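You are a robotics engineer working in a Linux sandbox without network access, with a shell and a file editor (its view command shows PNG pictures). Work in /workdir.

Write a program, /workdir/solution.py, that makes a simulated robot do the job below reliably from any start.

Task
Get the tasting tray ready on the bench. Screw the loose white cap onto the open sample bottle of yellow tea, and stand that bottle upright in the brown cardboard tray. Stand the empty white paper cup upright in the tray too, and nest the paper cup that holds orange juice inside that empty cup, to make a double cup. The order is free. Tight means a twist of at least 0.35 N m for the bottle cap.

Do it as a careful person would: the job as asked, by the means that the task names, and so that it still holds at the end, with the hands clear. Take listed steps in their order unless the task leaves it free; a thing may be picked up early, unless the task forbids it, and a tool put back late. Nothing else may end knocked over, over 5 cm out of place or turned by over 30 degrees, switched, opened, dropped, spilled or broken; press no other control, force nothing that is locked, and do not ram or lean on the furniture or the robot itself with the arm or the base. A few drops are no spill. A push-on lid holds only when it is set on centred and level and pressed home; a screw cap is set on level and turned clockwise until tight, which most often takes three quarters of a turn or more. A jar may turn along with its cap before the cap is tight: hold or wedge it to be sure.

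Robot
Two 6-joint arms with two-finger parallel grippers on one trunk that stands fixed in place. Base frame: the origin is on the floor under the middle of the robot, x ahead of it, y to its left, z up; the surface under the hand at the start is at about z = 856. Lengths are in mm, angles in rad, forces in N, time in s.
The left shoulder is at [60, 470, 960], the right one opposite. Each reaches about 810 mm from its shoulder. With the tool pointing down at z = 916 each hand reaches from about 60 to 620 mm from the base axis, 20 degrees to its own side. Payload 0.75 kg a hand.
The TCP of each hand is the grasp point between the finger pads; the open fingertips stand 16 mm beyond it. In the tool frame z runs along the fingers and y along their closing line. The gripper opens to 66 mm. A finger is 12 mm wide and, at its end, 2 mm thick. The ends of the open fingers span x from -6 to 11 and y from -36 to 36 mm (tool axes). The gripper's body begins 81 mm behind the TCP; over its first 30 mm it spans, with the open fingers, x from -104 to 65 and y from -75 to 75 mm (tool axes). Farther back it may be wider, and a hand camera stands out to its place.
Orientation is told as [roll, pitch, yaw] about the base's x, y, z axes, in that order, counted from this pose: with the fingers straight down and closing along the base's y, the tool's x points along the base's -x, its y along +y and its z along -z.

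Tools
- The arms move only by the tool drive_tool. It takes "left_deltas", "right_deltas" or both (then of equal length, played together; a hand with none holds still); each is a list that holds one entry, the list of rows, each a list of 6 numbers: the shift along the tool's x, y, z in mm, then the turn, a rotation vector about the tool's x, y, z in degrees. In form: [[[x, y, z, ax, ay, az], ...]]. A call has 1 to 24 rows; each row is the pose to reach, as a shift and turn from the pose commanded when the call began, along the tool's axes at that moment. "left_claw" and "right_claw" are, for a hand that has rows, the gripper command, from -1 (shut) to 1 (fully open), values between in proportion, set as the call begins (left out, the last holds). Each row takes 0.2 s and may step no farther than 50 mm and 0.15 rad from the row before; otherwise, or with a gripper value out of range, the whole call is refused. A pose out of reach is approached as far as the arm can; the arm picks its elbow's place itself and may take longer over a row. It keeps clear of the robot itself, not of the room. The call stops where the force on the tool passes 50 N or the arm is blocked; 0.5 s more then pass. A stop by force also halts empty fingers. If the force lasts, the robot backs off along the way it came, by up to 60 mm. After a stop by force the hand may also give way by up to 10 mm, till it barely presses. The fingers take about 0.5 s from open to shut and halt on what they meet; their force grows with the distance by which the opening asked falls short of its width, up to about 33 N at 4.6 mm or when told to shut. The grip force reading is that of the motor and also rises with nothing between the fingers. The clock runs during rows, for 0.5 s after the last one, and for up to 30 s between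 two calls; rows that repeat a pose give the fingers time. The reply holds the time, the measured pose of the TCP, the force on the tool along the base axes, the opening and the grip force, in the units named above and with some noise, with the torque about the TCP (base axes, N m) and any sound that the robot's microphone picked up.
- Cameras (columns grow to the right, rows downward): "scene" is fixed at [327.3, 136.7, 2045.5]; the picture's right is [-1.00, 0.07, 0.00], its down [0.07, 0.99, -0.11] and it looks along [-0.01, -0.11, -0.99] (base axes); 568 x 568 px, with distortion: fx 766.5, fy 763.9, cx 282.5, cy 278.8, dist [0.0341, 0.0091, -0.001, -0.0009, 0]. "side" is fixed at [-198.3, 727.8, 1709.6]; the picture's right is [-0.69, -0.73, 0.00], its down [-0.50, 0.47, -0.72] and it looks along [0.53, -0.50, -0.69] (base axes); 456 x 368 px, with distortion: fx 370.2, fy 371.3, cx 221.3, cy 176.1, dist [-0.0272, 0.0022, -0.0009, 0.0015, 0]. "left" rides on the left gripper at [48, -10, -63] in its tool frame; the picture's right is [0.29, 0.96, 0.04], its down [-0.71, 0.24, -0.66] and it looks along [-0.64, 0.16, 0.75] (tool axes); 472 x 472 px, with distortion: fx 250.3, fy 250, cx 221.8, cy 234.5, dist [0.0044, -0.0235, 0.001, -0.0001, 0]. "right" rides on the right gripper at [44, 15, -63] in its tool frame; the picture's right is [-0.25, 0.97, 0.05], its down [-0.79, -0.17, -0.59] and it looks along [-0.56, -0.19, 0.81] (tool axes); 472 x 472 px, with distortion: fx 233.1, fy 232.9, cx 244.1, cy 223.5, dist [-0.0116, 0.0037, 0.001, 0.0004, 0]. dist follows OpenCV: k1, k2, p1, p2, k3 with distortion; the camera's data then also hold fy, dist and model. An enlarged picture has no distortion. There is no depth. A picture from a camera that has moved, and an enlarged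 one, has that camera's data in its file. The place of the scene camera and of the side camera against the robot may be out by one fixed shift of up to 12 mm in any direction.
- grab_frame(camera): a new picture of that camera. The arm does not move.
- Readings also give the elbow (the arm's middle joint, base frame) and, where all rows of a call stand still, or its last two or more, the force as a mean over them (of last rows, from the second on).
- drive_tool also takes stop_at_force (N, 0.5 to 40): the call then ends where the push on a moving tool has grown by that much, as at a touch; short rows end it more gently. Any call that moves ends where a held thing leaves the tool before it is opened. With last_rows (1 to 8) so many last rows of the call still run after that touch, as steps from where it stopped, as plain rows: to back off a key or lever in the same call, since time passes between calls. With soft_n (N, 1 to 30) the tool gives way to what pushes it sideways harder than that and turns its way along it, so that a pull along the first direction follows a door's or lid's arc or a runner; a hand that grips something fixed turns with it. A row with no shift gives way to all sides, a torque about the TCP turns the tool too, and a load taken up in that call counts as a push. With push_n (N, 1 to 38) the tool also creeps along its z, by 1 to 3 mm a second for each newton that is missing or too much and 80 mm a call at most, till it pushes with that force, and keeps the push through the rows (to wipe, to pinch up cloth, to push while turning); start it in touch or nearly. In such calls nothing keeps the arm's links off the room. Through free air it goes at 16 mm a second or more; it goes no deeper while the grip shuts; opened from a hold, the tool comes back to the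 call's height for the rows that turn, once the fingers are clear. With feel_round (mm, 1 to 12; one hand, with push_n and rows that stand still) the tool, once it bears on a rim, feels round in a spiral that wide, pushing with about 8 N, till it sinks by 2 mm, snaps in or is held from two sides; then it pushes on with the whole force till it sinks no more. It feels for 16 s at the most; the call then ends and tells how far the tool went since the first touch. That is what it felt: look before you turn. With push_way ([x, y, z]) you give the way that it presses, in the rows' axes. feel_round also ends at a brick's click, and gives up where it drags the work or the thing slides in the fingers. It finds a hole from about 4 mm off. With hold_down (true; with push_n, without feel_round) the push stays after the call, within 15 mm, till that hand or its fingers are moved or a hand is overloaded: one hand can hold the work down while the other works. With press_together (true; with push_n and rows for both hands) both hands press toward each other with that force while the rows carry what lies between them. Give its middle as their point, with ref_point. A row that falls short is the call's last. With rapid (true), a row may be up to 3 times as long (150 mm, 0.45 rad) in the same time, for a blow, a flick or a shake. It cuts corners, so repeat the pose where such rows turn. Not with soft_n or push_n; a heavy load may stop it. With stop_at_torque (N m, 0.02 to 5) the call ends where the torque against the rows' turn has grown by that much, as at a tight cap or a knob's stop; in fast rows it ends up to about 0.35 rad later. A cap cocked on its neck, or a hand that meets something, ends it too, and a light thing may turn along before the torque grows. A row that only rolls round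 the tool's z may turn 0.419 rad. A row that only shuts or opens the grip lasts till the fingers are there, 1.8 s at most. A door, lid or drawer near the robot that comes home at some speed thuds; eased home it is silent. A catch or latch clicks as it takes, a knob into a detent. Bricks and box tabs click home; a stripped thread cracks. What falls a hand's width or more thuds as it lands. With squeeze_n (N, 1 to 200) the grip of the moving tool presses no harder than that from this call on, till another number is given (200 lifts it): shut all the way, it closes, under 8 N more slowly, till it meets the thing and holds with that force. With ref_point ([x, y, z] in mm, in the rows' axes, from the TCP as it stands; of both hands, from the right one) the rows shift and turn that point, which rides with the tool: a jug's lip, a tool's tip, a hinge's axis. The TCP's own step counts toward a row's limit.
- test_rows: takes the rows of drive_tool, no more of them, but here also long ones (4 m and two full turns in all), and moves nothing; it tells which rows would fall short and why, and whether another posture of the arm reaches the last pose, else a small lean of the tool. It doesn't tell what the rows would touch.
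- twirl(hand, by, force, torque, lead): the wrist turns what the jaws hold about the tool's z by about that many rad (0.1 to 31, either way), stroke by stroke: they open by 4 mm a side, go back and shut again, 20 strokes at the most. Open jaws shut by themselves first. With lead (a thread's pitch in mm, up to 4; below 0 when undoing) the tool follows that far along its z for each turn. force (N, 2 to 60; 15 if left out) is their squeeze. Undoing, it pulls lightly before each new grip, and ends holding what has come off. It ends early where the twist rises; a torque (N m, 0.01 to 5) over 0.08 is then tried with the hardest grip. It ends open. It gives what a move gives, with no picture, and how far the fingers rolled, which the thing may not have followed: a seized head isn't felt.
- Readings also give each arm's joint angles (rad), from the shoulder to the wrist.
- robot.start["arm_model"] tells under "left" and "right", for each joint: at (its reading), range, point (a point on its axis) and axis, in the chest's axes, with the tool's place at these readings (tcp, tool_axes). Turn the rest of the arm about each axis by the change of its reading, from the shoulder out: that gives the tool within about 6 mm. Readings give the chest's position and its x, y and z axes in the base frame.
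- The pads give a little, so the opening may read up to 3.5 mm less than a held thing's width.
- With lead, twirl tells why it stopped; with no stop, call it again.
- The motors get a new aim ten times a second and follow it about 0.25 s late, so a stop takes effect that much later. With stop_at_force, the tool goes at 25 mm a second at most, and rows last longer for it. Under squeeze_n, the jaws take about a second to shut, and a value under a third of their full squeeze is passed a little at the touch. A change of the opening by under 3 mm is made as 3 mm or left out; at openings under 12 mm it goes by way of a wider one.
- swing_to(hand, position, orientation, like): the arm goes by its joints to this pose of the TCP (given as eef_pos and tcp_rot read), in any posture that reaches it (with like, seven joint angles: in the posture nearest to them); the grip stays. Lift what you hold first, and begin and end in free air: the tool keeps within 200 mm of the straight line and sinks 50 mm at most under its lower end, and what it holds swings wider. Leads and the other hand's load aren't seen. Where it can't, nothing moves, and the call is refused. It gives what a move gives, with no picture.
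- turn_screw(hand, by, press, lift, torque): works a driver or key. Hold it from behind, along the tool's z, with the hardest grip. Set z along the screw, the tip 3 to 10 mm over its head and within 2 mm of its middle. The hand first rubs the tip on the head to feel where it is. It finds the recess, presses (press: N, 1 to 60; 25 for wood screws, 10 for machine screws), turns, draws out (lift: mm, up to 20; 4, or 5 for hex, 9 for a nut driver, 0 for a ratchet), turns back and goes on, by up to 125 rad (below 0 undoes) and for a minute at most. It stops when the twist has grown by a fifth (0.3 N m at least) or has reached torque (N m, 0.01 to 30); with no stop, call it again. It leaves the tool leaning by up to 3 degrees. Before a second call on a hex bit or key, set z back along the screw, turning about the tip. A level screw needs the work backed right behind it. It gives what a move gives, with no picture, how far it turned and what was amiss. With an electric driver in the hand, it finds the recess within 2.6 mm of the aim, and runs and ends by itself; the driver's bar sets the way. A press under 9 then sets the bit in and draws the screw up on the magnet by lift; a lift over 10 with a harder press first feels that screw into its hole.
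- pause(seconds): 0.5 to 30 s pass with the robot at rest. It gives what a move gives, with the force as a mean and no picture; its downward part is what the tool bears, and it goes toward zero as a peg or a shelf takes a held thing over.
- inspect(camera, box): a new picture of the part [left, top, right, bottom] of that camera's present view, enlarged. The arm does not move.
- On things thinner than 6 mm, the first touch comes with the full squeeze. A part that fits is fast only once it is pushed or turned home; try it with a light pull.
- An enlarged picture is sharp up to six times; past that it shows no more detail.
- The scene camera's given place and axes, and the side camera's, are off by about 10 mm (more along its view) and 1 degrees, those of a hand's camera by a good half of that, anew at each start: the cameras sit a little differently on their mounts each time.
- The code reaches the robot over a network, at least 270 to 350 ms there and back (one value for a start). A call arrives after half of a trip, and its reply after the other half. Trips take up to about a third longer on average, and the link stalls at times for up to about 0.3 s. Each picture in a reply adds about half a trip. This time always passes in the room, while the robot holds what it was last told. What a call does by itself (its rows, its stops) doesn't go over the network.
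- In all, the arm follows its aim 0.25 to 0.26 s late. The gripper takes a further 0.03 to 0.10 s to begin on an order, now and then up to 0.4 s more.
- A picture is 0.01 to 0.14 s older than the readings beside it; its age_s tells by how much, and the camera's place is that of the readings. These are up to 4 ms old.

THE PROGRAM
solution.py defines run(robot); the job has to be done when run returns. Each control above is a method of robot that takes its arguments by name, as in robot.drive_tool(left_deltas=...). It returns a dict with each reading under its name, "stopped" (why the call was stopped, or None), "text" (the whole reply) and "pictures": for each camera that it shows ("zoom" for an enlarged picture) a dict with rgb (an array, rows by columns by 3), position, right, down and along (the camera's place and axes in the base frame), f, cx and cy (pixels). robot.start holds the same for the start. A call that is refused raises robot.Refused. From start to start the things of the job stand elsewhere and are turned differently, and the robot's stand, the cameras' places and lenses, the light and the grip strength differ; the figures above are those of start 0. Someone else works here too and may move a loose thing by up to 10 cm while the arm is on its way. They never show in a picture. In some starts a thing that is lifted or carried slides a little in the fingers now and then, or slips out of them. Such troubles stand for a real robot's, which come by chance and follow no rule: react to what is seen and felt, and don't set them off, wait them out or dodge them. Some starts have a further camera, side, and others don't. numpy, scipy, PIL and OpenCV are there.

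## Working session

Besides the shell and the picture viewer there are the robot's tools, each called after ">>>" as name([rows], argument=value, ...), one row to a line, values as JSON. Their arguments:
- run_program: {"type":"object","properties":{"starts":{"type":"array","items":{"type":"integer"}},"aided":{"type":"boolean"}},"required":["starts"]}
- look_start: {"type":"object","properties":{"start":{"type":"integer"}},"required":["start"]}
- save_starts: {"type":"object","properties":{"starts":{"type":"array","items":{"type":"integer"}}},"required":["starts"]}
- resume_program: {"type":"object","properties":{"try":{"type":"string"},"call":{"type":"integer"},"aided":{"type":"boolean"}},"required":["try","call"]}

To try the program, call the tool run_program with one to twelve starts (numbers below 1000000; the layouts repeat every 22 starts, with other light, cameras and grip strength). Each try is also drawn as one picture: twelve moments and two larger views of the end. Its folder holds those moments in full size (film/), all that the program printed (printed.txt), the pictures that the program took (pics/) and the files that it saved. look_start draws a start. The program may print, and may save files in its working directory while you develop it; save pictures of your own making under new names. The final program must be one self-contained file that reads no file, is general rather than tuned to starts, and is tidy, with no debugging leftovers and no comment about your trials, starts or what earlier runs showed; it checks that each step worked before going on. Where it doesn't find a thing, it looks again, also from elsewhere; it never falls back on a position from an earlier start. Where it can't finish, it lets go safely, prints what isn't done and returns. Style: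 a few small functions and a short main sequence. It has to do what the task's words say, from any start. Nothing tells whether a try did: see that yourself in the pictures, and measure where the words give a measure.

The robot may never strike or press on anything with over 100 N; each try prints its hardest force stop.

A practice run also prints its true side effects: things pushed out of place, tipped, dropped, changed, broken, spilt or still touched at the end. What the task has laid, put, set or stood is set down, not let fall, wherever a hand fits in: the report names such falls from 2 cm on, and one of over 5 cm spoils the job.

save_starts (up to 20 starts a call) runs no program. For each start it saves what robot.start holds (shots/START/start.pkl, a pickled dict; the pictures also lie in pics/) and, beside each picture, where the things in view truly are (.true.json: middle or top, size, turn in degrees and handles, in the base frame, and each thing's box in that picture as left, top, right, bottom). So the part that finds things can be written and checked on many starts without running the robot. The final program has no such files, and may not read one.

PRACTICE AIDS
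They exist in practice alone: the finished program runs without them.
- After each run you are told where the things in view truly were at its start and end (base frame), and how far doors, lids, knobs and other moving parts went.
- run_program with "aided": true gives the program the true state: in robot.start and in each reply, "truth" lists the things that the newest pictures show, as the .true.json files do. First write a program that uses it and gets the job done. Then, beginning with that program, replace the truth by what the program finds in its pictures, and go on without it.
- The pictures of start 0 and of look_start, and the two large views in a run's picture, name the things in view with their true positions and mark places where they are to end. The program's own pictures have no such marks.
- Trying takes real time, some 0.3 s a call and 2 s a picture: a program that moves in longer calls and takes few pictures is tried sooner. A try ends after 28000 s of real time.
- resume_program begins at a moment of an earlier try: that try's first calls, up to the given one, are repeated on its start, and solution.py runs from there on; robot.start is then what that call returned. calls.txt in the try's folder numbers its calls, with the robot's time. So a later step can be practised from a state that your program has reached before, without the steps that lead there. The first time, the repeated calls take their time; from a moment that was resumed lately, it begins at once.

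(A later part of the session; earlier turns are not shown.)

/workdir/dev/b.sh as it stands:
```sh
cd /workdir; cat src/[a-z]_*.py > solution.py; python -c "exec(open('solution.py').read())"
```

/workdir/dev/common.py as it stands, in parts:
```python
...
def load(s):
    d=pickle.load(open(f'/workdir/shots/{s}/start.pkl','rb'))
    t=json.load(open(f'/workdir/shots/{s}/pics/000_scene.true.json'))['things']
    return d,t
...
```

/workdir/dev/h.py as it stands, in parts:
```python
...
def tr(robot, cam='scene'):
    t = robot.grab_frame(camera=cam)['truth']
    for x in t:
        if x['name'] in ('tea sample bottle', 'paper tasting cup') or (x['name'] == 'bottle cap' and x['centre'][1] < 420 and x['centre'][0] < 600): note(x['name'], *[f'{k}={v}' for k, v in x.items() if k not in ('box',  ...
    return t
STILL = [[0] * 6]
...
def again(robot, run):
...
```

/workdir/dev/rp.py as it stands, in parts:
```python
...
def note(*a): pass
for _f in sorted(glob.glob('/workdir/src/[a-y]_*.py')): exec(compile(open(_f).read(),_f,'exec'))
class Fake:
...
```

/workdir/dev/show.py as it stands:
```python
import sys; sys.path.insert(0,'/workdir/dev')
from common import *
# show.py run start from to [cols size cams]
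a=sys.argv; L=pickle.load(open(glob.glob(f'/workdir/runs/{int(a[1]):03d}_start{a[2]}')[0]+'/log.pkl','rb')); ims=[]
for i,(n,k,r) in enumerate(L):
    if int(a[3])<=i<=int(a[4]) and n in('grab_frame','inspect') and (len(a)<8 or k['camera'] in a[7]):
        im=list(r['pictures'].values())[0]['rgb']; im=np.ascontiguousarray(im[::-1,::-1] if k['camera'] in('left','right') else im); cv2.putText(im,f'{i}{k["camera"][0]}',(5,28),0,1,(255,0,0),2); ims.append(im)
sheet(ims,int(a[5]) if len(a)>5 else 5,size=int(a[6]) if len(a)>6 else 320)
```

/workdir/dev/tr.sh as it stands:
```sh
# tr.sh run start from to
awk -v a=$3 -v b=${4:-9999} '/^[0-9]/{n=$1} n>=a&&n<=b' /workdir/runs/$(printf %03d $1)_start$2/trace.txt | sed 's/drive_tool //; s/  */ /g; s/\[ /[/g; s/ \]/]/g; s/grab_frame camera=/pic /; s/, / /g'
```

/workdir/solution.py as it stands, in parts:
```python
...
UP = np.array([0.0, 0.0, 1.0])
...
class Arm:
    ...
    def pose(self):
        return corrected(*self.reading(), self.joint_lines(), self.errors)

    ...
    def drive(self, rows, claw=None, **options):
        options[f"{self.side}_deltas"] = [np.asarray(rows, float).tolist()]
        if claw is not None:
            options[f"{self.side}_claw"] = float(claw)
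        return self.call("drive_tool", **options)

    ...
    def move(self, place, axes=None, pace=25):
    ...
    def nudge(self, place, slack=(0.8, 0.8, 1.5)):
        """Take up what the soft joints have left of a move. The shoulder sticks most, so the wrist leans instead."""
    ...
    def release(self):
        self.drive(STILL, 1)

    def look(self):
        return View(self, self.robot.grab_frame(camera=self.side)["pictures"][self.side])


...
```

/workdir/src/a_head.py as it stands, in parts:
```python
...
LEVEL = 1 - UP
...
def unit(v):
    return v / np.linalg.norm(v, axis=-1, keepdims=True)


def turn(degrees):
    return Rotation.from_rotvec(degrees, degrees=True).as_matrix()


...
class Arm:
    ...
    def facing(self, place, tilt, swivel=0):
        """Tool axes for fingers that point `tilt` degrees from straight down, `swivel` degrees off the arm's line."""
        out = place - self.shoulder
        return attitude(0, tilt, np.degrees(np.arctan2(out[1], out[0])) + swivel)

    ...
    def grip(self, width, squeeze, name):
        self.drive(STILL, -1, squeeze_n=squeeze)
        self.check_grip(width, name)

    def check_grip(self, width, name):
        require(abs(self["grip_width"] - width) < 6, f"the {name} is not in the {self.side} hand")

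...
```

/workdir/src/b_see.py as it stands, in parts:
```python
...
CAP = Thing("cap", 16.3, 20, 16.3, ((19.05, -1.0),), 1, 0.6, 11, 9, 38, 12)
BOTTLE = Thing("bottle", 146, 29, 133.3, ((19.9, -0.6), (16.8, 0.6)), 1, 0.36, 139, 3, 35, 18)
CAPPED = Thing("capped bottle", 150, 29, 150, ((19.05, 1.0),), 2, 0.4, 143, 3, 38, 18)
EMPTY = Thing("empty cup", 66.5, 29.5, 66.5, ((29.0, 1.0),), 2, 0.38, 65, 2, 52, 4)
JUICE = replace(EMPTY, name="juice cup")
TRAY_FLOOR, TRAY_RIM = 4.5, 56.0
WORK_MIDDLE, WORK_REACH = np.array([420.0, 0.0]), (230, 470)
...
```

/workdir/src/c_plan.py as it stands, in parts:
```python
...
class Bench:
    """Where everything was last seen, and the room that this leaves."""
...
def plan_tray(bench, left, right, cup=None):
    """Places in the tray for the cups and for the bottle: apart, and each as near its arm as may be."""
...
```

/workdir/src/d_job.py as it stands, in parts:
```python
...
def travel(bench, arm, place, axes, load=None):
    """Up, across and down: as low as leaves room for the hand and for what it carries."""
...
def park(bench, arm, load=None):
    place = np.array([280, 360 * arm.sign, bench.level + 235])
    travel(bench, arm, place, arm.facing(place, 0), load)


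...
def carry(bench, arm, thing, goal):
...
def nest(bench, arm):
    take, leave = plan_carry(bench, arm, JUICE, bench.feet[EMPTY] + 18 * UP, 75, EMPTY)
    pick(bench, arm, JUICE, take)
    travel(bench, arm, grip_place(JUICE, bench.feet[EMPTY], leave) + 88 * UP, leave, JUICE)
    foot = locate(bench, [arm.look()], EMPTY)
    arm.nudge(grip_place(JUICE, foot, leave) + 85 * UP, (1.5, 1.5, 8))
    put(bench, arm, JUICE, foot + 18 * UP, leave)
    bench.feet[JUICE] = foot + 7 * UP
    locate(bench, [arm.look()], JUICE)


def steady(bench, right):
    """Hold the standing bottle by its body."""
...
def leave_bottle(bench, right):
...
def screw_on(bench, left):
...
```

View /workdir/start0/pics/000_right.png

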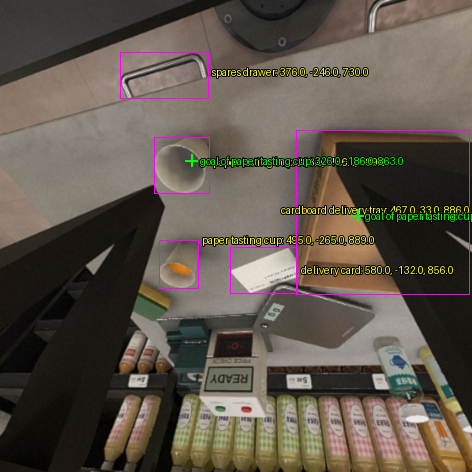

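```bash
cd /workdir && sh dev/tr.sh 13 3 44 80 | grep -v " err " | cut -c1-150; python dev/show.py 13 3 72 99 6 266
```

```text
44 79.4 right 5x[6. -0.4 11.8 0. 0. 0.] -> [411.1 -102.8 926.3] F[1.5 1.8 5.7] Tz0.02 w66.0 g0.0
45 80.7 right 2x[5.8 -1.4 3.4 -0. 0.3 0.] -> [409.9 -105.4 920.8] F[0.9 0.8 5.0] Tz0.01 w66.0 g0.1
46 81.9 right 2x[0.5 -0.6 -0.3 -0. 0.3 0.] -> [409.3 -106.1 919.7] F[-2.5 -1.0 2.6] Tz0.0 w66.0 g0.1
47 pic right
48 84.7 squeeze_n=4 right 1x[0. 0. 0. 0. 0. 0.] right_claw=-1.0 -> [409.6 -106.5 919.6] F[0.6 1.7 4.3] Tz-0.02 w50.0 g9.3
49 pic right
50 87.2 right 6x[-14.7 0.8 -27.2 0.8 -3.1 0.2] -> [411.1 -108.4 934.1] F[12.3 10.2 -3.6] Tz0.0 w46.9 g3.6
51 88.4 right 2x[-8.1 0.2 -14.2 -0.1 3.3 0.] -> [407.7 -110.8 945.9] F[-1.4 0.1 -8.1] Tz0.01 w46.9 g3.8
52 pic right
 T cup [407 -112 913] yaw -34.0 tilt 2 foot 879.0
 # == travel empty cup
53 90.8 right 6x[-25.9 0.6 -54.1 0. 0. 0.] -> [407.7 -109.9 1005.6] F[-0.5 1.1 -8.0] Tz0.02 w46.9 g4.1
54 93.5 right 9x[-82.6 80.4 40.2 -3.6 -5.5 -6.8] -> [414.4 10.1 1024.5] F[-11.3 -16.6 -5.1] Tz-0.02 w46.9 g3.3
55 94.7 right 2x[9.3 2.2 15.5 0. -0.3 0.] -> [413.0 13.8 1010.0] F[2.7 2.2 4.8] Tz-0.01 w46.9 g3.3
56 96.8 right 6x[31.3 -1.6 44.8 -0.5 2.3 -0.1] -> [411.0 13.3 955.6] F[-1.0 0.6 5.2] Tz-0.01 w46.9 g4.1
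57 pic right
 T cup [412 14 920] yaw -26.0 tilt 4 foot 885.0
 # == put empty cup
58 98.5 right 2x[4.2 -2.9 7. 0. 0. 0.] -> [413.7 12.1 949.1] F[0.7 2.2 6.0] Tz0.01 w46.9 g3.6
59 99.9 right 3x[8.6 -0.2 13.1 0. 0. 0.] -> [414.0 11.5 933.7] F[2.1 1.9 5.4] Tz0.02 w46.9 g3.9
60 101.3 right 3x[4.5 0.3 6.9 0. 0. 0.] -> [413.7 11.1 925.2] F[1.2 3.0 5.3] Tz0.01 w46.9 g3.3
61 pic right
 T cup [414 12 891] yaw -26.0 tilt 4 foot 855.0
62 103.3 right 1x[0. 0. 0. 0. 0. 0.] right_claw=1.0 -> [413.7 11.1 925.2] F[-2.9 -5.7 -1.8] Tz-0.02 w66.0 g0.0
63 105.6 right 7x[-26.3 0.8 -42.8 0.1 0.3 0.5] -> [413.5 9.8 950.1] F[-0.9 -2.0 -7.1] Tz0.01 w66.0 g0.0
64 pic right
 T cup [415 13 889] yaw -25.0 tilt 0 foot 856.0
 # find empty cup [413.7 14.9 922.5] vote 0.63 views 1
 # moved [1.2 3.2 0.]
 # plan juice cup [(np.float64(0.6) 30)]
 # == pick juice cup
 # == travel
65 107.4 right 2x[-9.5 0.2 -17.6 0. 0. 0.] -> [412.8 9.5 966.2] F[0.4 -0.8 -7.7] Tz0.02 w66.0 g0.0
66 110.0 right 9x[74.5 -195.2 -47.6 10. -2.8 18.6] -> [518.1 -174.4 975.3] F[13.7 9.3 -0.3] Tz0.02 w66.0 g0.2
67 111.0 right 1x[2.6 -3.3 3.6 1.4 -0.1 -0.5] -> [520.0 -178.7 973.0] F[10.2 6.4 -1.9] Tz-0.01 w66.0 g0.0
68 pic right
 # find juice cup [518.5 -175.8 918.] vote 0.78 views 1
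 # moved [-0.2 1.2 0.]
69 113.5 right 6x[15.1 2.2 26.3 0. 0. 0.] -> [520.4 -175.3 961.2] F[2.1 0.1 5.7] Tz0.02 w66.0 g0.1
70 115.5 right 6x[19. -0.8 26.3 0. 0. 0.] -> [519.0 -176.7 929.2] F[2.0 1.8 6.0] Tz0.02 w66.0 g0.0
71 116.9 right 3x[4.2 -0.4 7.3 0. 0. 0.] -> [519.2 -176.0 920.5] F[0.9 2.6 6.2] Tz0.05 w66.0 g0.1
72 pic right
73 119.0 squeeze_n=4 right 1x[0. 0. 0. 0. 0. 0.] right_claw=-1.0 -> [519.2 -176.2 919.6] F[0.0 0.8 4.8] Tz0.03 w53.7 g6.7
74 pic right
 T cup [518 -175 885] yaw -97.0 tilt 0 foot 852.0
75 122.0 right 6x[-17.1 -0.2 -26.2 0.4 2.1 0.1] -> [517.6 -179.5 932.7] F[-5.1 -3.0 -6.5] Tz0.04 w52.4 g1.9
76 123.7 right 2x[-10.3 3. -14.7 -0. 2.1 -0.] -> [517.9 -177.3 950.1] F[-4.3 -2.9 -7.1] Tz0.01 w51.3 g1.5
77 pic right
 T cup [521 -175 912] yaw -97.0 tilt 10 foot 872.0
 # == travel juice cup
78 126.7 right 6x[-31.9 0.9 -62.3 0. 0. 0.] -> [518.4 -174.9 1016.7] F[5.3 3.5 -4.4] Tz0.02 w52.4 g2.0
79 130.5 right 15x[-12.2 216.4 5. -10.6 -4.4 -19.5] -> [414.5 12.4 1036.5] F[-11.5 -17.1 -7.5] Tz-0.04 w51.3 g1.7
80 131.8 right 2x[6.9 1.8 14.7 0. -0.7 -0.] -> [414.7 16.7 1024.6] F[2.3 2.9 4.7] Tz0.07 w51.3 g1.7
```

View /workdir/dev/v.png

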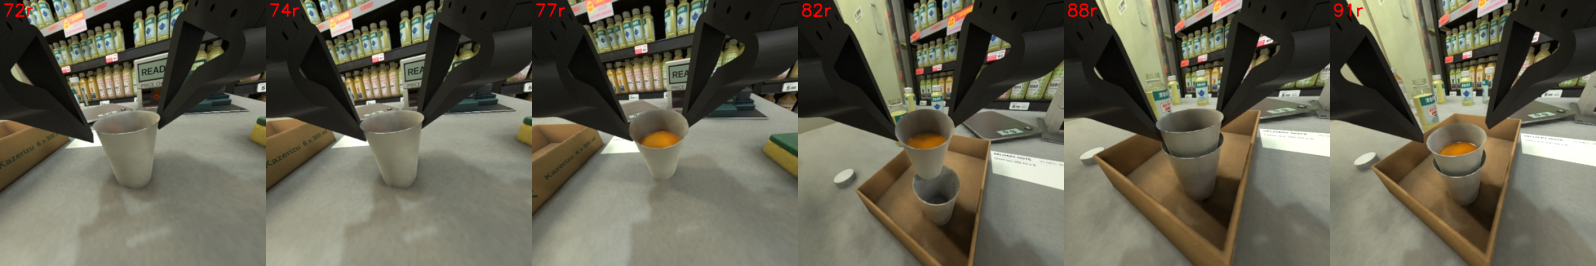

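```bash
cd /workdir && cat > dev/x.sh <<'E'
# x.sh experiment.py : build a dev program
cd /workdir; cat src/[a-y]_*.py dev/h.py dev/$1 src/z_dev.py > solution.py; python -c "exec(open('solution.py').read())"
E
cat > dev/e9.py <<'E'
def run(robot):
    left, right = again(robot, '013_start3')
    place, axes = right.pose()
    place = place + 12 * axes[:, 2]
    right.move(place, axes, 3); right.nudge(place)
    for sq in (4, 5, 6, 7.5):
        right.drive(STILL * 5, -1, squeeze_n=sq)
        right.drive(STILL * 3)
        right.move(place + 25 * UP, axes, 6)
        right.look(); tr(robot)
        right.move(place, axes, 4); right.nudge(place)
        right.release()
    right.move(place + 60 * UP, axes, 6)
E
sh dev/x.sh e9.py
```

```text
(no output)
```

>>> resume_program(try="013_start3", call=72, aided=true)

```text
start 3: the program ran to its end; ended at 177 s after 41 calls; force stops 0; side effects: none; picture: runs/014_start3/film.png
truly, at the start (base frame, mm): tea sample bottle middle [511.0, 227.0, 925.0], turned 16.0 degrees; delivery tray top [455.0, 46.0, 856.0], turned 11.0 degrees; paper tasting cup middle [409.0, -107.0, 885.0], turned -34.0 degrees; paper tasting cup middle [518.0, -176.0, 885.0], turned -97.0 degrees; bottle cap middle [332.0, 213.0, 860.0], turned -141.0 degrees; cardboard delivery tray middle [455.0, 46.0, 880.0], turned 11.0 degrees; stationery drawer middle [367.0, 183.0, 726.0], slid to 0.0 (shut 0.0, open 330.0); delivery card middle [597.0, -79.0, 852.0], turned -73.0 degrees; spares drawer middle [403.0, -209.0, 726.0], slid to 0.0 (shut 0.0, open 330.0)
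truly, at the end (base frame, mm): tea sample bottle middle [511.0, 227.0, 925.0], turned 16.0 degrees; delivery tray top [455.0, 46.0, 856.0], turned 11.0 degrees; paper tasting cup middle [415.0, 13.0, 889.0], turned -25.0 degrees; paper tasting cup middle [519.0, -175.0, 885.0], turned -96.0 degrees; delivery card middle [597.0, -79.0, 852.0], turned -73.0 degrees; sponge middle [588.0, -355.0, 868.0]; cardboard delivery tray middle [455.0, 46.0, 880.0], turned 11.0 degrees; spares drawer middle [403.0, -209.0, 726.0], slid to 0.0 (shut 0.0, open 330.0); kitchen scale tare button middle [750.0, -64.0, 871.0], slid to -0.0 (shut 0.0, open 2.0); bottle cap middle [332.0, 213.0, 860.0], turned -141.0 degrees; power button middle [833.0, -133.0, 1004.0], slid to -0.0 (shut 0.0, open 3.0); sticker roll lid middle [845.0, -258.0, 951.0], turned to -0.0 degrees (shut 0.0, open 105.0); kitchen scale middle [765.0, 37.0, 861.0], turned -41.0 degrees; battery pack middle [854.0, -320.0, 889.0], turned -85.0 degrees; bottle cap middle [596.0, 616.0, 1050.0], turned -85.0 degrees; tag drawer middle [331.0, 574.0, 726.0], slid to 0.0 (shut 0.0, open 330.0)
truly, parts that move: stationery drawer slides from 0 (shut) to 330 (open) mm: 0 at the start, 0 to 0 on the way, 0 at the end; spares drawer slides from 0 (shut) to 330 (open) mm: 0 at the start, 0 to 0 on the way, 0 at the end; print button slides from 0 (shut) to 3 (open) mm: -0 at the start, -0 to -0 on the way, -0 at the end; kitchen scale tare button slides from 0 (shut) to 2 (open) mm: -0 at the start, -0 to -0 on the way, -0 at the end; power button slides from 0 (shut) to 3 (open) mm: -0 at the start, -0 to -0 on the way, -0 at the end; tag drawer slides from 0 (shut) to 330 (open) mm: 0 at the start, 0 to 0 on the way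, 0 at the end; sticker roll lid turns from 0 (shut) to 105 (open) degrees: -0 at the start, -0 to -0 on the way, -0 at the end
```

```bash
cd /workdir && sh dev/tr.sh 14 3 0 | grep -v " err \|bottle\|T cup\|413.0 \|415" | cut -c1-170; python dev/show.py 14 3 0 99 4 400 right
```

```text
1 118.7 pause seconds=0.5
2 120.5 right 5x[0.2 -0.1 12. 0. 0. 0.] -> [521.6 -174.4 905.2] F[-12.4 -6.5 1.4] Tz0.0 w66.0 g0.0
3 121.7 right 2x[-5.8 0. -2.3 -0. -0.5 -0.] -> [525.8 -171.8 910.9] F[-13.4 -8.1 -0.9] Tz0.01 w66.0 g0.1
4 122.9 right 2x[1. 0. -0.6 -0. 0.6 -0.] -> [525.5 -172.6 910.4] F[-9.8 -5.2 0.5] Tz0.02 w66.0 g0.1
5 126.2 squeeze_n=4 right 5x[0. 0. 0. 0. 0. 0.] right_claw=-1.0 -> [526.2 -173.7 910.7] F[-5.2 -3.2 1.4] Tz0.04 w44.2 g0.5
6 127.6 right 3x[0. 0. 0. 0. 0. 0.] -> [526.2 -173.7 910.7] F[-5.2 -3.1 1.9] Tz0.05 w44.5 g2.9
7 130.0 right 5x[-12.8 2.3 -20.9 -0.2 -0.4 -0.3] -> [523.8 -174.0 915.1] F[7.3 4.6 -5.5] Tz0.03 w46.9 g2.7
8 pic right
 T tray [455 46 880] yaw 11.0 tilt 0 foot 852.0
 T cap [332 213 860] yaw -141.0 tilt 0 foot 852.0
9 pic scene
 # paper tasting cup centre=[516.0 -177.0 890.0] yaw=-97.0 tilt=0 foot_top_z=[856.0 923.0]
10 132.2 right 2x[1.1 1. 5.1 -0. -2.4 -0.2] -> [525.6 -170.0 912.5] F[16.2 8.9 -2.9] Tz-0.02 w46.6 g1.8
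11 133.4 right 2x[2.9 -1.6 0.7 0.1 0.5 0.] -> [524.7 -170.4 912.1] F[9.9 6.9 -4.7] Tz0.0 w46.6 g2.3
12 134.6 right 2x[1.9 -1.8 0.9 0.1 0.1 0.] -> [524.8 -171.9 911.5] F[13.9 11.0 -2.9] Tz0.01 w46.6 g1.9
13 135.8 right 1x[0. 0. 0. 0. 0. 0.] right_claw=1.0 -> [524.6 -171.5 911.5] F[9.9 6.4 -2.1] Tz0.0 w65.6 g0.1
14 138.6 squeeze_n=5 right 5x[0. 0. 0. 0. 0. 0.] right_claw=-1.0 -> [525.0 -172.2 911.9] F[10.4 7.8 0.7] Tz0.07 w46.9 g2.1
15 140.0 right 3x[0. 0. 0. 0. 0. 0.] -> [525.5 -173.0 911.8] F[12.9 7.8 0.1] Tz-0.02 w45.6 g2.8
16 141.6 right 4x[-12.6 1.1 -19.8 -0.2 0.3 0.3] -> [522.0 -174.8 927.8] F[0.6 0.2 -9.9] Tz0.02 w45.6 g2.3
17 pic right
18 pic scene
 # paper tasting cup centre=[515.0 -178.0 902.0] yaw=-97.0 tilt=1 foot_top_z=[868.0 936.0]
19 144.4 right 5x[6.4 0.6 16.8 -0.2 -0.8 0.2] -> [527.6 -169.1 932.2] F[3.8 3.2 4.2] Tz0.02 w45.6 g2.7
20 145.6 right 2x[16.1 -1.9 15.2 0.3 -2.6 0.1] -> [524.7 -172.4 913.3] F[6.3 3.7 5.0] Tz-0.02 w45.6 g2.8
21 146.8 right 2x[2. -0.6 2. 0.1 -0.7 0.] -> [526.0 -172.4 911.7] F[5.7 3.0 5.8] Tz0.0 w44.9 g4.0
22 148.0 right 2x[1.7 -0.2 0.1 0. 0.4 0.] -> [525.5 -172.5 911.3] F[1.2 2.2 2.7] Tz0.0 w44.5 g3.5
23 149.6 right 1x[0. 0. 0. 0. 0. 0.] right_claw=1.0 -> [525.4 -172.3 911.4] F[-0.5 0.3 -0.8] Tz0.07 w65.6 g0.0
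24 152.6 squeeze_n=6 right 5x[0. 0. 0. 0. 0. 0.] right_claw=-1.0 -> [525.5 -172.3 911.5] F[0.4 0.2 0.3] Tz0.04 w46.2 g2.4
25 154.2 right 3x[0. 0. 0. 0. 0. 0.] -> [525.5 -172.2 911.5] F[-0.2 -0.2 -0.5] Tz0.0 w44.5 g4.1
26 156.0 right 5x[-14.4 -0.2 -19.2 0.3 6.1 -0.2] -> [521.2 -177.5 925.3] F[-10.0 -7.8 -3.2] Tz0.01 w43.9 g4.3
27 pic right
28 pic scene
 # paper tasting cup centre=[515.0 -181.0 903.0] yaw=-98.0 tilt=5 foot_top_z=[866.0 939.0]
29 158.7 right 5x[3.2 2.6 15.9 -0.6 -1.3 -0.2] -> [527.6 -170.9 918.4] F[2.0 -0.2 4.8] Tz0.04 w43.9 g3.8
30 159.9 right 2x[7.2 0.2 4.9 0. -0.3 0.] -> [525.6 -172.2 910.7] F[1.7 0.9 4.9] Tz0.03 w43.9 g4.0
31 161.1 right 2x[0.6 0.4 -0.4 -0. 0.4 -0.] -> [525.5 -172.0 909.9] F[5.4 2.0 6.7] Tz0.03 w43.9 g3.7
32 162.7 right 1x[0. 0. 0. 0. 0. 0.] right_claw=1.0 -> [525.5 -172.0 910.0] F[-0.2 1.0 -0.3] Tz0.0 w66.0 g0.0
33 165.5 squeeze_n=7.5 right 5x[0. 0. 0. 0. 0. 0.] right_claw=-1.0 -> [525.6 -171.9 910.1] F[0.9 2.2 1.1] Tz0.04 w45.2 g8.6
34 166.9 right 3x[0. 0. 0. 0. 0. 0.] -> [525.6 -171.9 910.1] F[-0.6 1.6 -0.2] Tz0.0 w42.5 g4.4
35 169.3 right 5x[-13.2 0.2 -21.5 -0.1 0.9 0.2] -> [520.0 -173.6 912.9] F[-0.4 -1.9 -8.6] Tz0.0 w41.1 g4.9
36 pic right
37 pic scene
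 # paper tasting cup centre=[512.0 -177.0 890.0] yaw=-97.0 tilt=2 foot_top_z=[855.0 924.0]
38 171.4 right 2x[-2.7 -1.4 4.7 0.1 -2.4 -0.2] -> [526.5 -170.2 917.0] F[12.1 8.9 -1.3] Tz0.0 w41.1 g5.3
39 172.6 right 2x[5.9 -1. 4.1 0.1 -0.2 0.] -> [524.9 -172.2 911.7] F[12.0 8.8 -0.4] Tz0.02 w41.1 g5.5
40 174.2 right 1x[0. 0. 0. 0. 0. 0.] right_claw=1.0 -> [525.2 -172.5 909.5] F[13.0 9.0 -1.9] Tz0.03 w66.0 g0.0
41 177.2 right 11x[-33.7 1.3 -50.7 0.3 0.8 0.1] -> [522.8 -176.1 963.4] F[0.9 0.4 -7.4] Tz-0.01 w66.0 g0.1
```

View /workdir/dev/v.png

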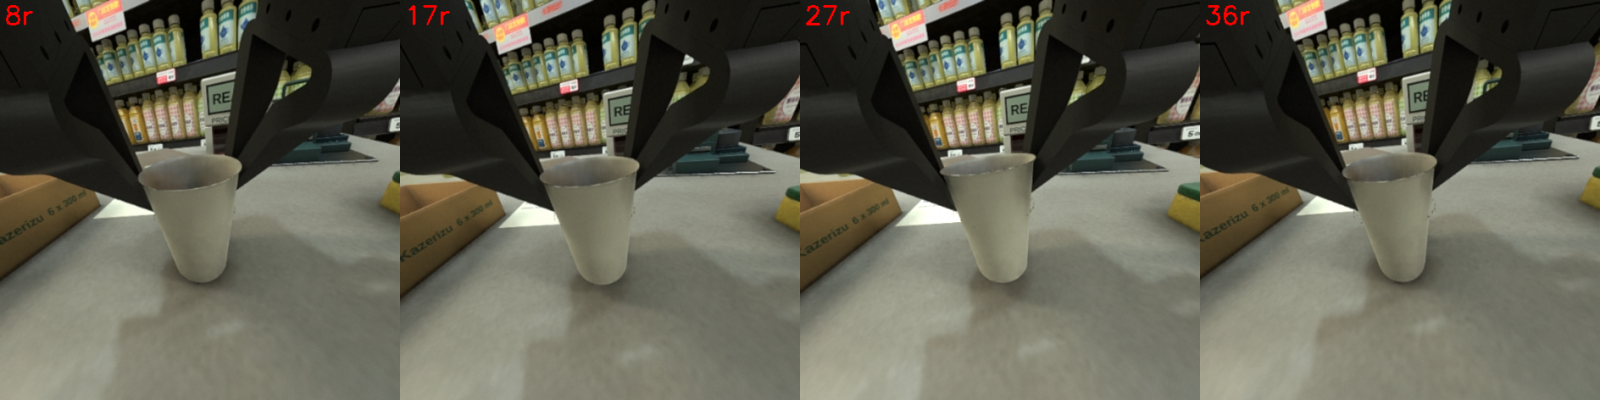

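```bash
cd /workdir
python - <<'E'
import re
def sub(f,a,b):
    s=open(f).read(); assert a in s,(f,a); open(f,'w').write(s.replace(a,b))
sub('src/b_see.py','2, 0.38, 65, 2, 52, 4)','2, 0.38, 55, 0, 48, 5.5)')
sub('src/b_see.py','TRAY_FLOOR, TRAY_RIM = 4.5, 56.0','TRAY_FLOOR, TRAY_RIM, NESTED = 4.5, 56.0, 25.0')
sub('src/a_head.py','self.drive(STILL, -1, squeeze_n=squeeze)','self.drive(STILL * 4, -1, squeeze_n=squeeze)')
sub('src/a_head.py','abs(self["grip_width"] - width) < 6','abs(self["grip_width"] - width) < 0.2 * width')
sub('src/d_job.py','bench.feet[EMPTY] + 18 * UP','bench.feet[EMPTY] + NESTED * UP')
sub('src/d_job.py','foot + 18 * UP','foot + (NESTED + 6) * UP')
sub('src/d_job.py','foot + 7 * UP','foot + NESTED * UP')
E
cat > dev/ed.py <<'E'
def sub(f,a,b):
    f='/workdir/src/'+{'a':'a_head','b':'b_see','c':'c_plan','d':'d_job','z':'z_dev'}[f]+'.py'
    s=open(f).read(); assert s.count(a)==1,(f,a,s.count(a)); open(f,'w').write(s.replace(a,b))
E
sh dev/b.sh
```

```text
(no output)
```

>>> run_program(starts=[9,3], aided=true)

```text
start 9: the program ran to its end; ended at 223 s after 140 calls; force stops 0; side effects: tea sample/cap is still touched; picture: runs/015_start9/film.png
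truly, at the start (base frame, mm): tea sample bottle middle [421.0, 242.0, 923.0], turned 73.0 degrees; delivery tray top [488.0, -48.0, 854.0], turned 5.0 degrees; paper tasting cup middle [465.0, -242.0, 883.0], turned 71.0 degrees; paper tasting cup middle [365.0, -272.0, 883.0], turned 148.0 degrees; bottle cap middle [347.0, 79.0, 858.0], turned -148.0 degrees; cardboard delivery tray middle [488.0, -48.0, 878.0], turned 5.0 degrees; delivery card middle [590.0, -222.0, 850.0], turned -85.0 degrees; spares drawer middle [403.0, -332.0, 724.0], slid to 0.0 (shut 0.0, open 330.0); stationery drawer middle [410.0, 62.0, 724.0], slid to 0.0 (shut 0.0, open 330.0)
truly, at the end (base frame, mm): tea sample bottle middle [402.0, 189.0, 923.0], turned 64.0 degrees; delivery tray top [488.0, -48.0, 854.0], turned 5.0 degrees; paper tasting cup middle [507.0, -68.0, 887.0], turned 84.0 degrees; paper tasting cup middle [507.0, -68.0, 912.0], turned 157.0 degrees; bottle cap middle [276.0, 362.0, 1079.0], turned -121.0 degrees; cardboard delivery tray middle [488.0, -48.0, 878.0], turned 5.0 degrees; stationery drawer middle [410.0, 62.0, 724.0], slid to 0.0 (shut 0.0, open 330.0); tag drawer middle [418.0, 455.0, 724.0], slid to 0.0 (shut 0.0, open 330.0); bottle cap middle [686.0, 467.0, 1048.0], turned -91.0 degrees; bottle cap middle [648.0, 567.0, 1043.0], turned -101.0 degrees; delivery card middle [590.0, -222.0, 850.0], turned -85.0 degrees
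truly, parts that move: spares drawer slides from 0 (shut) to 330 (open) mm: 0 at the start, 0 to 0 on the way, 0 at the end; stationery drawer slides from 0 (shut) to 330 (open) mm: 0 at the start, 0 to 0 on the way, 0 at the end; tag drawer slides from 0 (shut) to 330 (open) mm: 0 at the start, 0 to 0 on the way, 0 at the end; kitchen scale tare button slides from 0 (shut) to 2 (open) mm: -0 at the start, -0 to -0 on the way, -0 at the end; print button slides from 0 (shut) to 3 (open) mm: -0 at the start, -0 to -0 on the way, -0 at the end; power button slides from 0 (shut) to 3 (open) mm: -0 at the start, -0 to -0 on the way, -0 at the end; sticker roll lid turns from 0 (shut) to 105 (open) degrees: -0 at the start, -0 to -0 on the way, -0 at the end
not done: the bottle is not where it was

start 3: the program ran to its end; ended at 67 s after 36 calls; force stops 0; side effects: none; picture: runs/015_start3/film.png
truly, at the start (base frame, mm): tea sample bottle middle [511.0, 227.0, 925.0], turned 16.0 degrees; delivery tray top [455.0, 46.0, 856.0], turned 11.0 degrees; paper tasting cup middle [409.0, -107.0, 885.0], turned -34.0 degrees; paper tasting cup middle [518.0, -176.0, 885.0], turned -97.0 degrees; bottle cap middle [332.0, 213.0, 860.0], turned -141.0 degrees; cardboard delivery tray middle [455.0, 46.0, 880.0], turned 11.0 degrees; stationery drawer middle [367.0, 183.0, 726.0], slid to 0.0 (shut 0.0, open 330.0); delivery card middle [597.0, -79.0, 852.0], turned -73.0 degrees; spares drawer middle [403.0, -209.0, 726.0], slid to 0.0 (shut 0.0, open 330.0)
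truly, at the end (base frame, mm): tea sample bottle middle [511.0, 227.0, 925.0], turned 16.0 degrees; delivery tray top [455.0, 46.0, 856.0], turned 11.0 degrees; paper tasting cup middle [434.0, -172.0, 885.0], turned -35.0 degrees; paper tasting cup middle [518.0, -176.0, 885.0], turned -97.0 degrees; cardboard delivery tray middle [455.0, 46.0, 880.0], turned 11.0 degrees; delivery card middle [597.0, -79.0, 852.0], turned -73.0 degrees; spares drawer middle [403.0, -209.0, 726.0], slid to 0.0 (shut 0.0, open 330.0); bottle cap middle [332.0, 213.0, 860.0], turned -141.0 degrees; sponge middle [588.0, -355.0, 868.0]; kitchen scale tare button middle [750.0, -64.0, 871.0], slid to -0.0 (shut 0.0, open 2.0); stationery drawer middle [367.0, 183.0, 726.0], slid to 0.0 (shut 0.0, open 330.0); kitchen scale middle [765.0, 37.0, 861.0], turned -41.0 degrees; power button middle [833.0, -133.0, 1004.0], slid to -0.0 (shut 0.0, open 3.0)
truly, parts that move: stationery drawer slides from 0 (shut) to 330 (open) mm: 0 at the start, 0 to 0 on the way, 0 at the end; spares drawer slides from 0 (shut) to 330 (open) mm: 0 at the start, 0 to 0 on the way, 0 at the end; kitchen scale tare button slides from 0 (shut) to 2 (open) mm: -0 at the start, -0 to -0 on the way, -0 at the end; print button slides from 0 (shut) to 3 (open) mm: -0 at the start, -0 to -0 on the way, -0 at the end; power button slides from 0 (shut) to 3 (open) mm: -0 at the start, -0 to -0 on the way, -0 at the end; sticker roll lid turns from 0 (shut) to 105 (open) degrees: -0 at the start, -0 to -0 on the way, -0 at the end
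not done: the empty cup is not where it was
```

```bash
cd /workdir && sh dev/tr.sh 15 3 31 | cut -c1-170; sh dev/tr.sh 15 9 88 | grep -v "move err" | cut -c1-150; python dev/show.py 15 9 85 199 5 320
```

```text
31 41.3 left 11x[51. -36.7 -50.2 -31.7 -20.5 -39.6] right 11x[51.8 36.1 -49. 31.5 -20.4 39.4] -> [258.0 371.6 1122.0] F[7.2 -1.3 9.8] Tz-0.07 w66.0 g0.1
32 pic left
33 pic right
 # matches 3202
 # find cap [330.2 212.7 867.8] vote 0.96 views 22
 # find bottle [510.6 226.3 984.8] vote 0.80 views 22
 # find empty cup [408.8 -106.2 918.] vote 0.58 views 22
 # find juice cup [408.8 -106.2 918.] vote 0.58 views 22
 # find juice cup [518.8 -177. 918.] vote 0.53 views 22
 # 851.5 [-9.4 252.] [454.1 45.3 851.5] [103.1 79.9]
 # plan empty cup [(np.float64(3.0) 30)]
 # == pick empty cup
 # == travel
34 65.0 right 14x[-134.6 179.7 264.5 -11.7 -0.4 -19.] -> [407.0 -107.0 961.0] F[-9.5 -10.6 -1.1] Tz0.02 w66.0 g0.1
 # move err [-2.9 -1.4 -2.5] q [0. 0.7 -0.]
 # nudge err [-2.9 -1.4 -2.5] q [0. 0.7 -0.]
35 66.0 right 1x[-1.3 -1.1 3.6 -0.3 -0.2 0.8] -> [408.5 -103.1 959.1] F[-10.6 -9.6 -0.6] Tz0.04 w66.0 g0.1
 # move err [-1.5 2.5 0.5] q [0. 0.7 -0.]
36 pic right
 T cup [434 -172 885] yaw -35.0 tilt 0 foot 852.0
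 # find empty cup [423. -118. 918.] vote 0.25 views 1
88 142.1 right 7x[-26.8 -3. -44.9 -0.6 1. -0.3] -> [502.8 -65.3 974.9] F[-8.7 -6.6 -6.9] Tz-0.04 w65.8 g0.0
89 pic right
 T cup [507 -68 887] yaw 84.0 tilt 0 foot 854.0
 T cup [507 -68 912] yaw 157.0 tilt 0 foot 879.0
 # find juice cup [505.3 -67.2 945.5] vote 0.54 views 1
 # moved [-1. -0.5 0.]
 # == travel
90 143.8 right 2x[-7. -0.9 -13.2 0. 0. 0.] -> [502.2 -65.7 984.0] F[-5.6 -3.5 -7.2] Tz-0.01 w65.8 g0.0
91 145.0 right 2x[-2.7 -0.3 -5.2 -0. 0.1 -0.] -> [502.8 -65.6 992.1] F[-6.0 -5.5 -6.7] Tz-0.01 w65.8 g0.1
 # nudge err [-0.1 0.1 2.2] q [-0. 1. -0.1]
92 149.0 right 16x[285.6 -50. -249.5 4.2 27.9 15.5] -> [279.6 -360.1 1090.6] F[9.3 7.0 5.7] Tz-0.01 w65.8 g0.1
93 150.1 right 1x[2. -5. 3.4 -0.7 2.7 -0.1] -> [275.8 -367.3 1090.4] F[-6.3 -1.7 -6.0] Tz-0.04 w65.8 g0.1
 # meeting [400. 190. 849.5] 0.2
 # plan bottle [(np.float64(0.0) 15)]
 # == pick bottle
 # == travel
94 153.1 left 9x[-133.1 -46. 173.1 2.3 15.7 6.4] -> [420.3 246.5 1042.2] F[-12.5 8.2 -7.8] Tz0.01 w66.0 g0.2
95 154.1 left 1x[-2. -4.1 1.3 0.1 0.1 0.5] -> [420.2 241.9 1041.4] F[-12.3 8.2 -7.8] Tz-0.04 w66.0 g0.1
96 pic left
 # find bottle [422. 242.2 982.8] vote 0.81 views 1
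 # moved [0.6 0.3 0.]
97 156.4 left 5x[7. 0.3 27. 0. 0. 0.] -> [421.0 240.4 1019.2] F[1.4 -0.9 7.8] Tz0.0 w66.0 g0.0
98 157.6 left 2x[0.9 1.4 -0.2 -0. 0.3 0.] -> [420.9 240.2 1019.1] F[-0.5 -0.1 4.8] Tz0.02 w66.0 g0.0
99 158.8 left 2x[1. 1.6 -0.3 -0. 0.3 0.] -> [421.5 240.9 1017.9] F[1.3 -2.2 4.7] Tz0.01 w66.0 g0.0
 # nudge err [0.9 -1.2 -1.3] q [-0. 1.2 0.]
100 160.5 left 4x[6.2 0.4 17.4 0. 0. 0.] -> [420.2 243.3 1000.5] F[1.9 -0.3 6.9] Tz0.0 w66.0 g0.0
 # nudge err [-0.4 1.2 0.] q [-0. 1.1 0.]
101 162.1 left 4x[1.4 -0.9 9. 0. 0. 0.] -> [421.0 242.9 992.2] F[0.3 -0.1 6.6] Tz-0.05 w66.0 g0.1
102 163.3 left 2x[-0.1 -1. 0. 0. -0. -0.] -> [420.8 242.5 991.9] F[1.9 0.5 7.3] Tz-0.04 w66.0 g0.1
 # nudge err [0.2 0.5 0.4] q [-0. 1.1 0.]
103 pic left
104 167.2 squeeze_n=18 left 4x[0. 0. 0. 0. 0. 0.] left_claw=-1.0 -> [420.0 242.0 989.9] F[-0.8 1.9 7.3] Tz-0.01 w34.0 g15.2
105 pic left
 T bottle [421 241 923] yaw 72.0 tilt 0 foot 850.0
106 169.7 left 6x[-8.5 0.6 -30.4 -0. -0.3 0.2] -> [418.7 242.2 1007.7] F[-8.2 3.5 -10.7] Tz0.01 w33.0 g17.4
107 171.0 left 2x[-3.2 0.1 -13.4 -0. 0.7 -0.] -> [418.6 242.5 1021.2] F[-6.5 3.2 -11.4] Tz0.02 w33.0 g17.6
 # nudge err [-2.1 0.3 -0.3] q [-0. 1.2 0.]
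108 pic left
 T bottle [418 242 954] yaw 71.0 tilt 2 foot 880.0
 # == travel bottle
109 173.0 left 4x[-11.3 -54.9 1.8 1.5 -2.4 6.6] -> [398.3 193.5 1029.2] F[-10.2 10.1 -6.3] Tz0.01 w33.0 g17.9
110 174.0 left 1x[-0.3 -2.6 8. 0.4 0.7 0.1] -> [399.5 189.5 1021.1] F[-12.2 10.7 -7.3] Tz0.04 w33.0 g17.7
111 pic left
 T bottle [401 188 954] yaw 64.0 tilt 1 foot 880.0
 # == put bottle
112 175.8 left 2x[2.9 -0.2 7.1 0. 0. 0.] -> [401.1 187.4 1019.9] F[1.2 -0.8 4.7] Tz0.02 w33.0 g17.8
113 177.0 left 2x[3.4 0.4 -0.9 -0. 1.1 -0.] -> [398.7 188.6 1018.1] F[-0.5 0.7 -0.6] Tz-0.04 w33.0 g17.6
 # nudge err [0. -1.4 -1.8] q [-0. 1.2 0.]
114 178.6 left 4x[5.7 0.8 17.7 0. 0. 0.] -> [396.6 190.4 1001.5] F[0.7 -1.2 2.9] Tz-0.02 w33.0 g17.7
115 179.8 left 2x[-1.5 1.3 0.4 0. -0.5 -0.] -> [397.6 190.2 1000.2] F[-2.9 1.1 1.1] Tz0.03 w33.0 g17.4
 # nudge err [-1. 0.2 -1.3] q [-0. 1.1 0.]
116 181.3 left 3x[1.3 0.4 8.6 0. 0. 0.] -> [399.1 190.8 992.3] F[0.9 -2.1 4.4] Tz0.01 w33.0 g17.3
 # nudge err [0.5 0.9 0.8] q [-0. 1.1 0.]
117 pic left
 T bottle [401 189 925] yaw 64.0 tilt 1 foot 851.0
118 183.9 left 1x[0. 0. 0. 0. 0. 0.] left_claw=1.0 -> [399.1 190.8 992.2] F[-0.5 1.3 0.2] Tz-0.01 w66.0 g0.0
119 186.1 left 7x[-13.1 -0.3 -47.6 0.2 0.1 -0.1] -> [399.4 189.8 1028.0] F[-3.8 1.9 -8.0] Tz0.03 w66.0 g0.0
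120 pic left
 T bottle [402 189 923] yaw 64.0 tilt 0 foot 850.0
 # find bottle [403.9 188.6 982.8] vote 0.74 views 1
 # moved [3.9 -1.4 0.]
 # == pick cap
 # == travel
121 187.6 left 1x[-2.7 0.1 -11.3 0. 0. 0.] -> [399.9 189.4 1038.6] F[-3.4 1.3 -8.3] Tz0.04 w66.0 g0.1
 # nudge err [0.5 -0.4 -1.] q [-0. 1.3 0.]
122 189.6 left 5x[-29.4 -118.5 4.6 1.7 13.4 13.8] -> [348.5 80.8 1052.6] F[-14.4 19.0 -10.7] Tz-0.01 w66.0 g0.0
123 190.8 left 2x[-1.1 -1.3 12.9 -0. 0.2 0.] -> [349.4 78.7 1042.5] F[3.3 -4.1 8.6] Tz-0.02 w66.0 g0.0
 # nudge err [2.1 -0.3 2.8] q [-0. 1.7 0.]
124 194.2 left 13x[4.3 -3.2 122.7 0.1 1.3 0.] -> [347.0 78.3 922.5] F[1.7 -1.9 6.1] Tz-0.02 w66.0 g0.0
125 pic left
 # find cap [348.1 79.9 865.8] vote 0.98 views 1
 # moved [-0.1 0.5 0.]
126 196.8 left 6x[1.1 0.4 30.8 0. 0. 0.] -> [347.0 78.4 891.7] F[1.6 -3.1 6.4] Tz0.0 w66.0 g0.0
 # nudge err [-0.1 -1. 0.] q [-0. 1.2 0.]
127 198.2 left 3x[0.8 0.5 14. 0. 0. 0.] -> [345.9 79.8 876.8] F[1.7 -2.6 6.3] Tz0.01 w66.0 g0.1
 # nudge err [-1.2 0.4 0.] q [-0. 1.2 0.]
128 199.7 left 3x[-1. 0.6 7.1 0. 0. 0.] -> [346.7 79.0 869.5] F[-1.7 1.4 5.1] Tz0.05 w66.0 g0.1
 # nudge err [-0.4 -0.4 -0.2] q [-0. 1.2 0.]
129 pic left
130 203.8 squeeze_n=12 left 4x[0. 0. 0. 0. 0. 0.] left_claw=-1.0 -> [346.5 79.9 867.0] F[-6.3 8.2 1.7] Tz0.02 w39.0 g9.4
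131 pic left
132 206.3 left 6x[-0.7 0.6 -32.7 0.1 -0.3 0.] -> [344.5 83.3 878.6] F[5.5 -8.4 -5.5] Tz-0.03 w39.0 g9.3
133 207.8 left 2x[-2.4 -2. -21.2 -0. 1.4 0.] -> [345.5 80.4 901.5] F[-2.4 3.6 -8.2] Tz-0.06 w39.0 g9.6
 # nudge err [-1.7 1. 1.8] q [-0. 1.3 0.]
134 pic left
 T cap [345 80 894] yaw -148.0 tilt 3 foot 884.0
 # == travel cap
135 210.9 left 8x[5.4 1.4 -89.8 0. 0. 0.] -> [346.2 78.6 991.4] F[-2.6 2.2 -8.3] Tz-0.01 w39.0 g9.7
 # nudge err [0.7 -1.8 -0.1] q [-0. 1.6 0.]
136 215.9 left 21x[270.5 115.4 -75.1 0.9 -3.5 -27.1] -> [279.0 361.3 1088.7] F[11.1 -6.9 4.7] Tz0.04 w39.0 g9.6
137 217.0 left 1x[-1. 0.2 4.4 -1.4 2. 0.1] -> [275.9 363.2 1088.2] F[-1.7 2.5 -1.6] Tz-0.05 w39.0 g9.7
 # == steady
 # == travel
138 221.4 right 18x[-275.5 345.2 22.9 -11.5 -33.1 -34.7] -> [346.4 64.7 1045.8] F[-11.7 -21.9 -7.8] Tz-0.02 w65.8 g0.1
139 222.6 right 1x[-6.5 6.1 -1.4 2. -2.3 -1.1] -> [343.2 73.3 1045.1] F[6.8 10.5 6.2] Tz-0.06 w65.8 g0.0
140 pic right
 T cap [276 362 1079] yaw -121.0 tilt 1 foot 1071.0
 # find bottle [401.2 187.9 982.8] vote 0.34 views 1
```

View /workdir/dev/v.png

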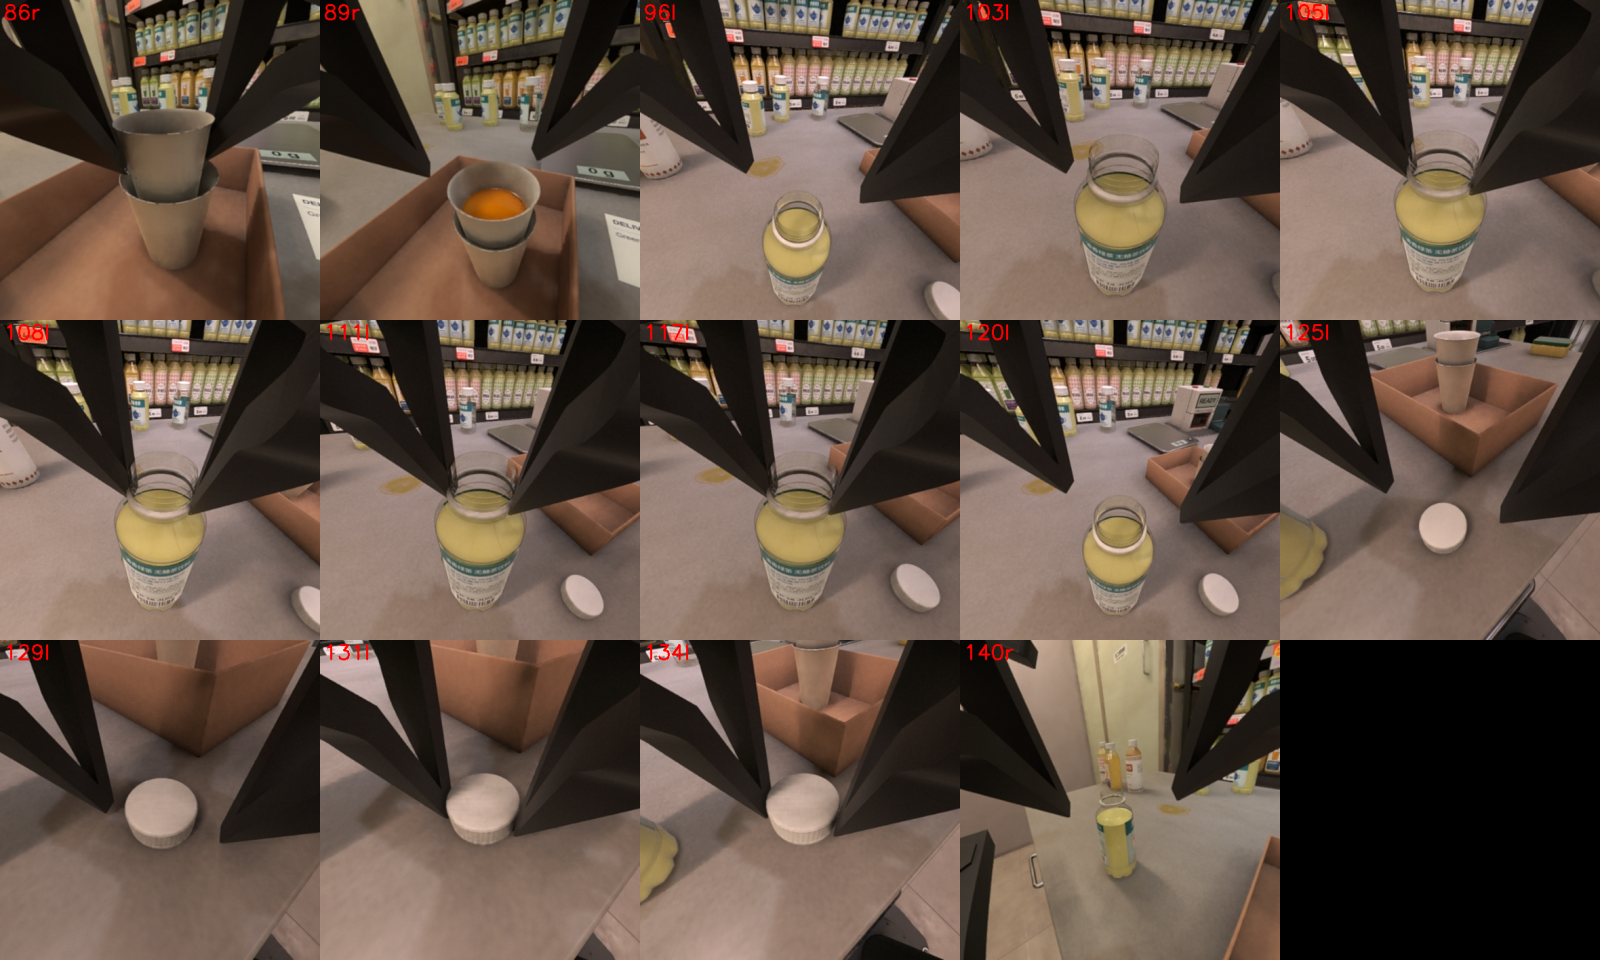

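```bash
cd /workdir && python - <<'E'
import sys; sys.path.insert(0,'dev')
from ed import sub
sub('d','''    axes = right.facing(foot, 35)
    travel(bench, right, foot + 200 * UP - 130 * unit(axes[:, 2] * LEVEL), axes)''','''    axes = right.facing(foot, 45)
    travel(bench, right, foot + 215 * UP - 70 * unit(axes[:, 2] * LEVEL), axes)''')
E
cat > dev/e10.py <<'E'
def run(robot):
    left, right = again(robot, '015_start9')
    bench = Bench(); bench.level = 849.5; bench.front = (0.014, 278); bench.tray = (np.array([488, -47.3, 849.5]), turn(5 * UP)[:, :2], np.array([76.4, 105.2]))
    bench.feet = {BOTTLE: np.array([403, 189, 849.5]), EMPTY: np.array([506, -67, 854.]), JUICE: np.array([506, -67, 879.]), CAP: np.array([348, 80, 849.5])}
    try:
        steady(bench, right); tr(robot)
        screw_on(bench, left); tr(robot)
        park(bench, left)
        leave_bottle(bench, right)
        carry(bench, left, CAPPED, plan_tray(bench, left, right, bench.feet[EMPTY])[1])
        park(bench, left)
    except Unfinished as trouble:
        print("not done:", trouble)
E
sh dev/x.sh e10.py; sh dev/tr.sh 15 9 33 33 | tail -5; python -c "
import json
for t in json.load(open('shots/9/pics/000_scene.true.json'))['things']:
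    if 'tray' in t['name']: print(t)"
```

```text
 # find juice cup [367. -270. 916.] vote 0.74 views 22
 # 849.5 [1.4 278.] [487.8 -47.5 849.5] [105.6 76.1]
 # plan empty cup [(np.float64(1.4) 35)]
 # == pick empty cup
 # == travel
{'name': 'delivery tray', 'top': [488.0, -48.0, 854.0], 'size': [209.0, 148.0], 'yaw': 5.0}
{'name': 'cardboard delivery tray', 'centre': [488.0, -48.0, 878.0], 'size': [215.0, 154.0, 56.0], 'yaw': 5.0, 'tilt': 0, 'foot_top_z': [850.0, 906.0], 'box': [104, 204, 258, 339]}
```

```bash
cd /workdir && sed -i 's/np.array(\[76.4, 105.2\])/np.array([105.2, 76.4])/' dev/e10.py && sh dev/x.sh e10.py
```

```text
(no output)
```

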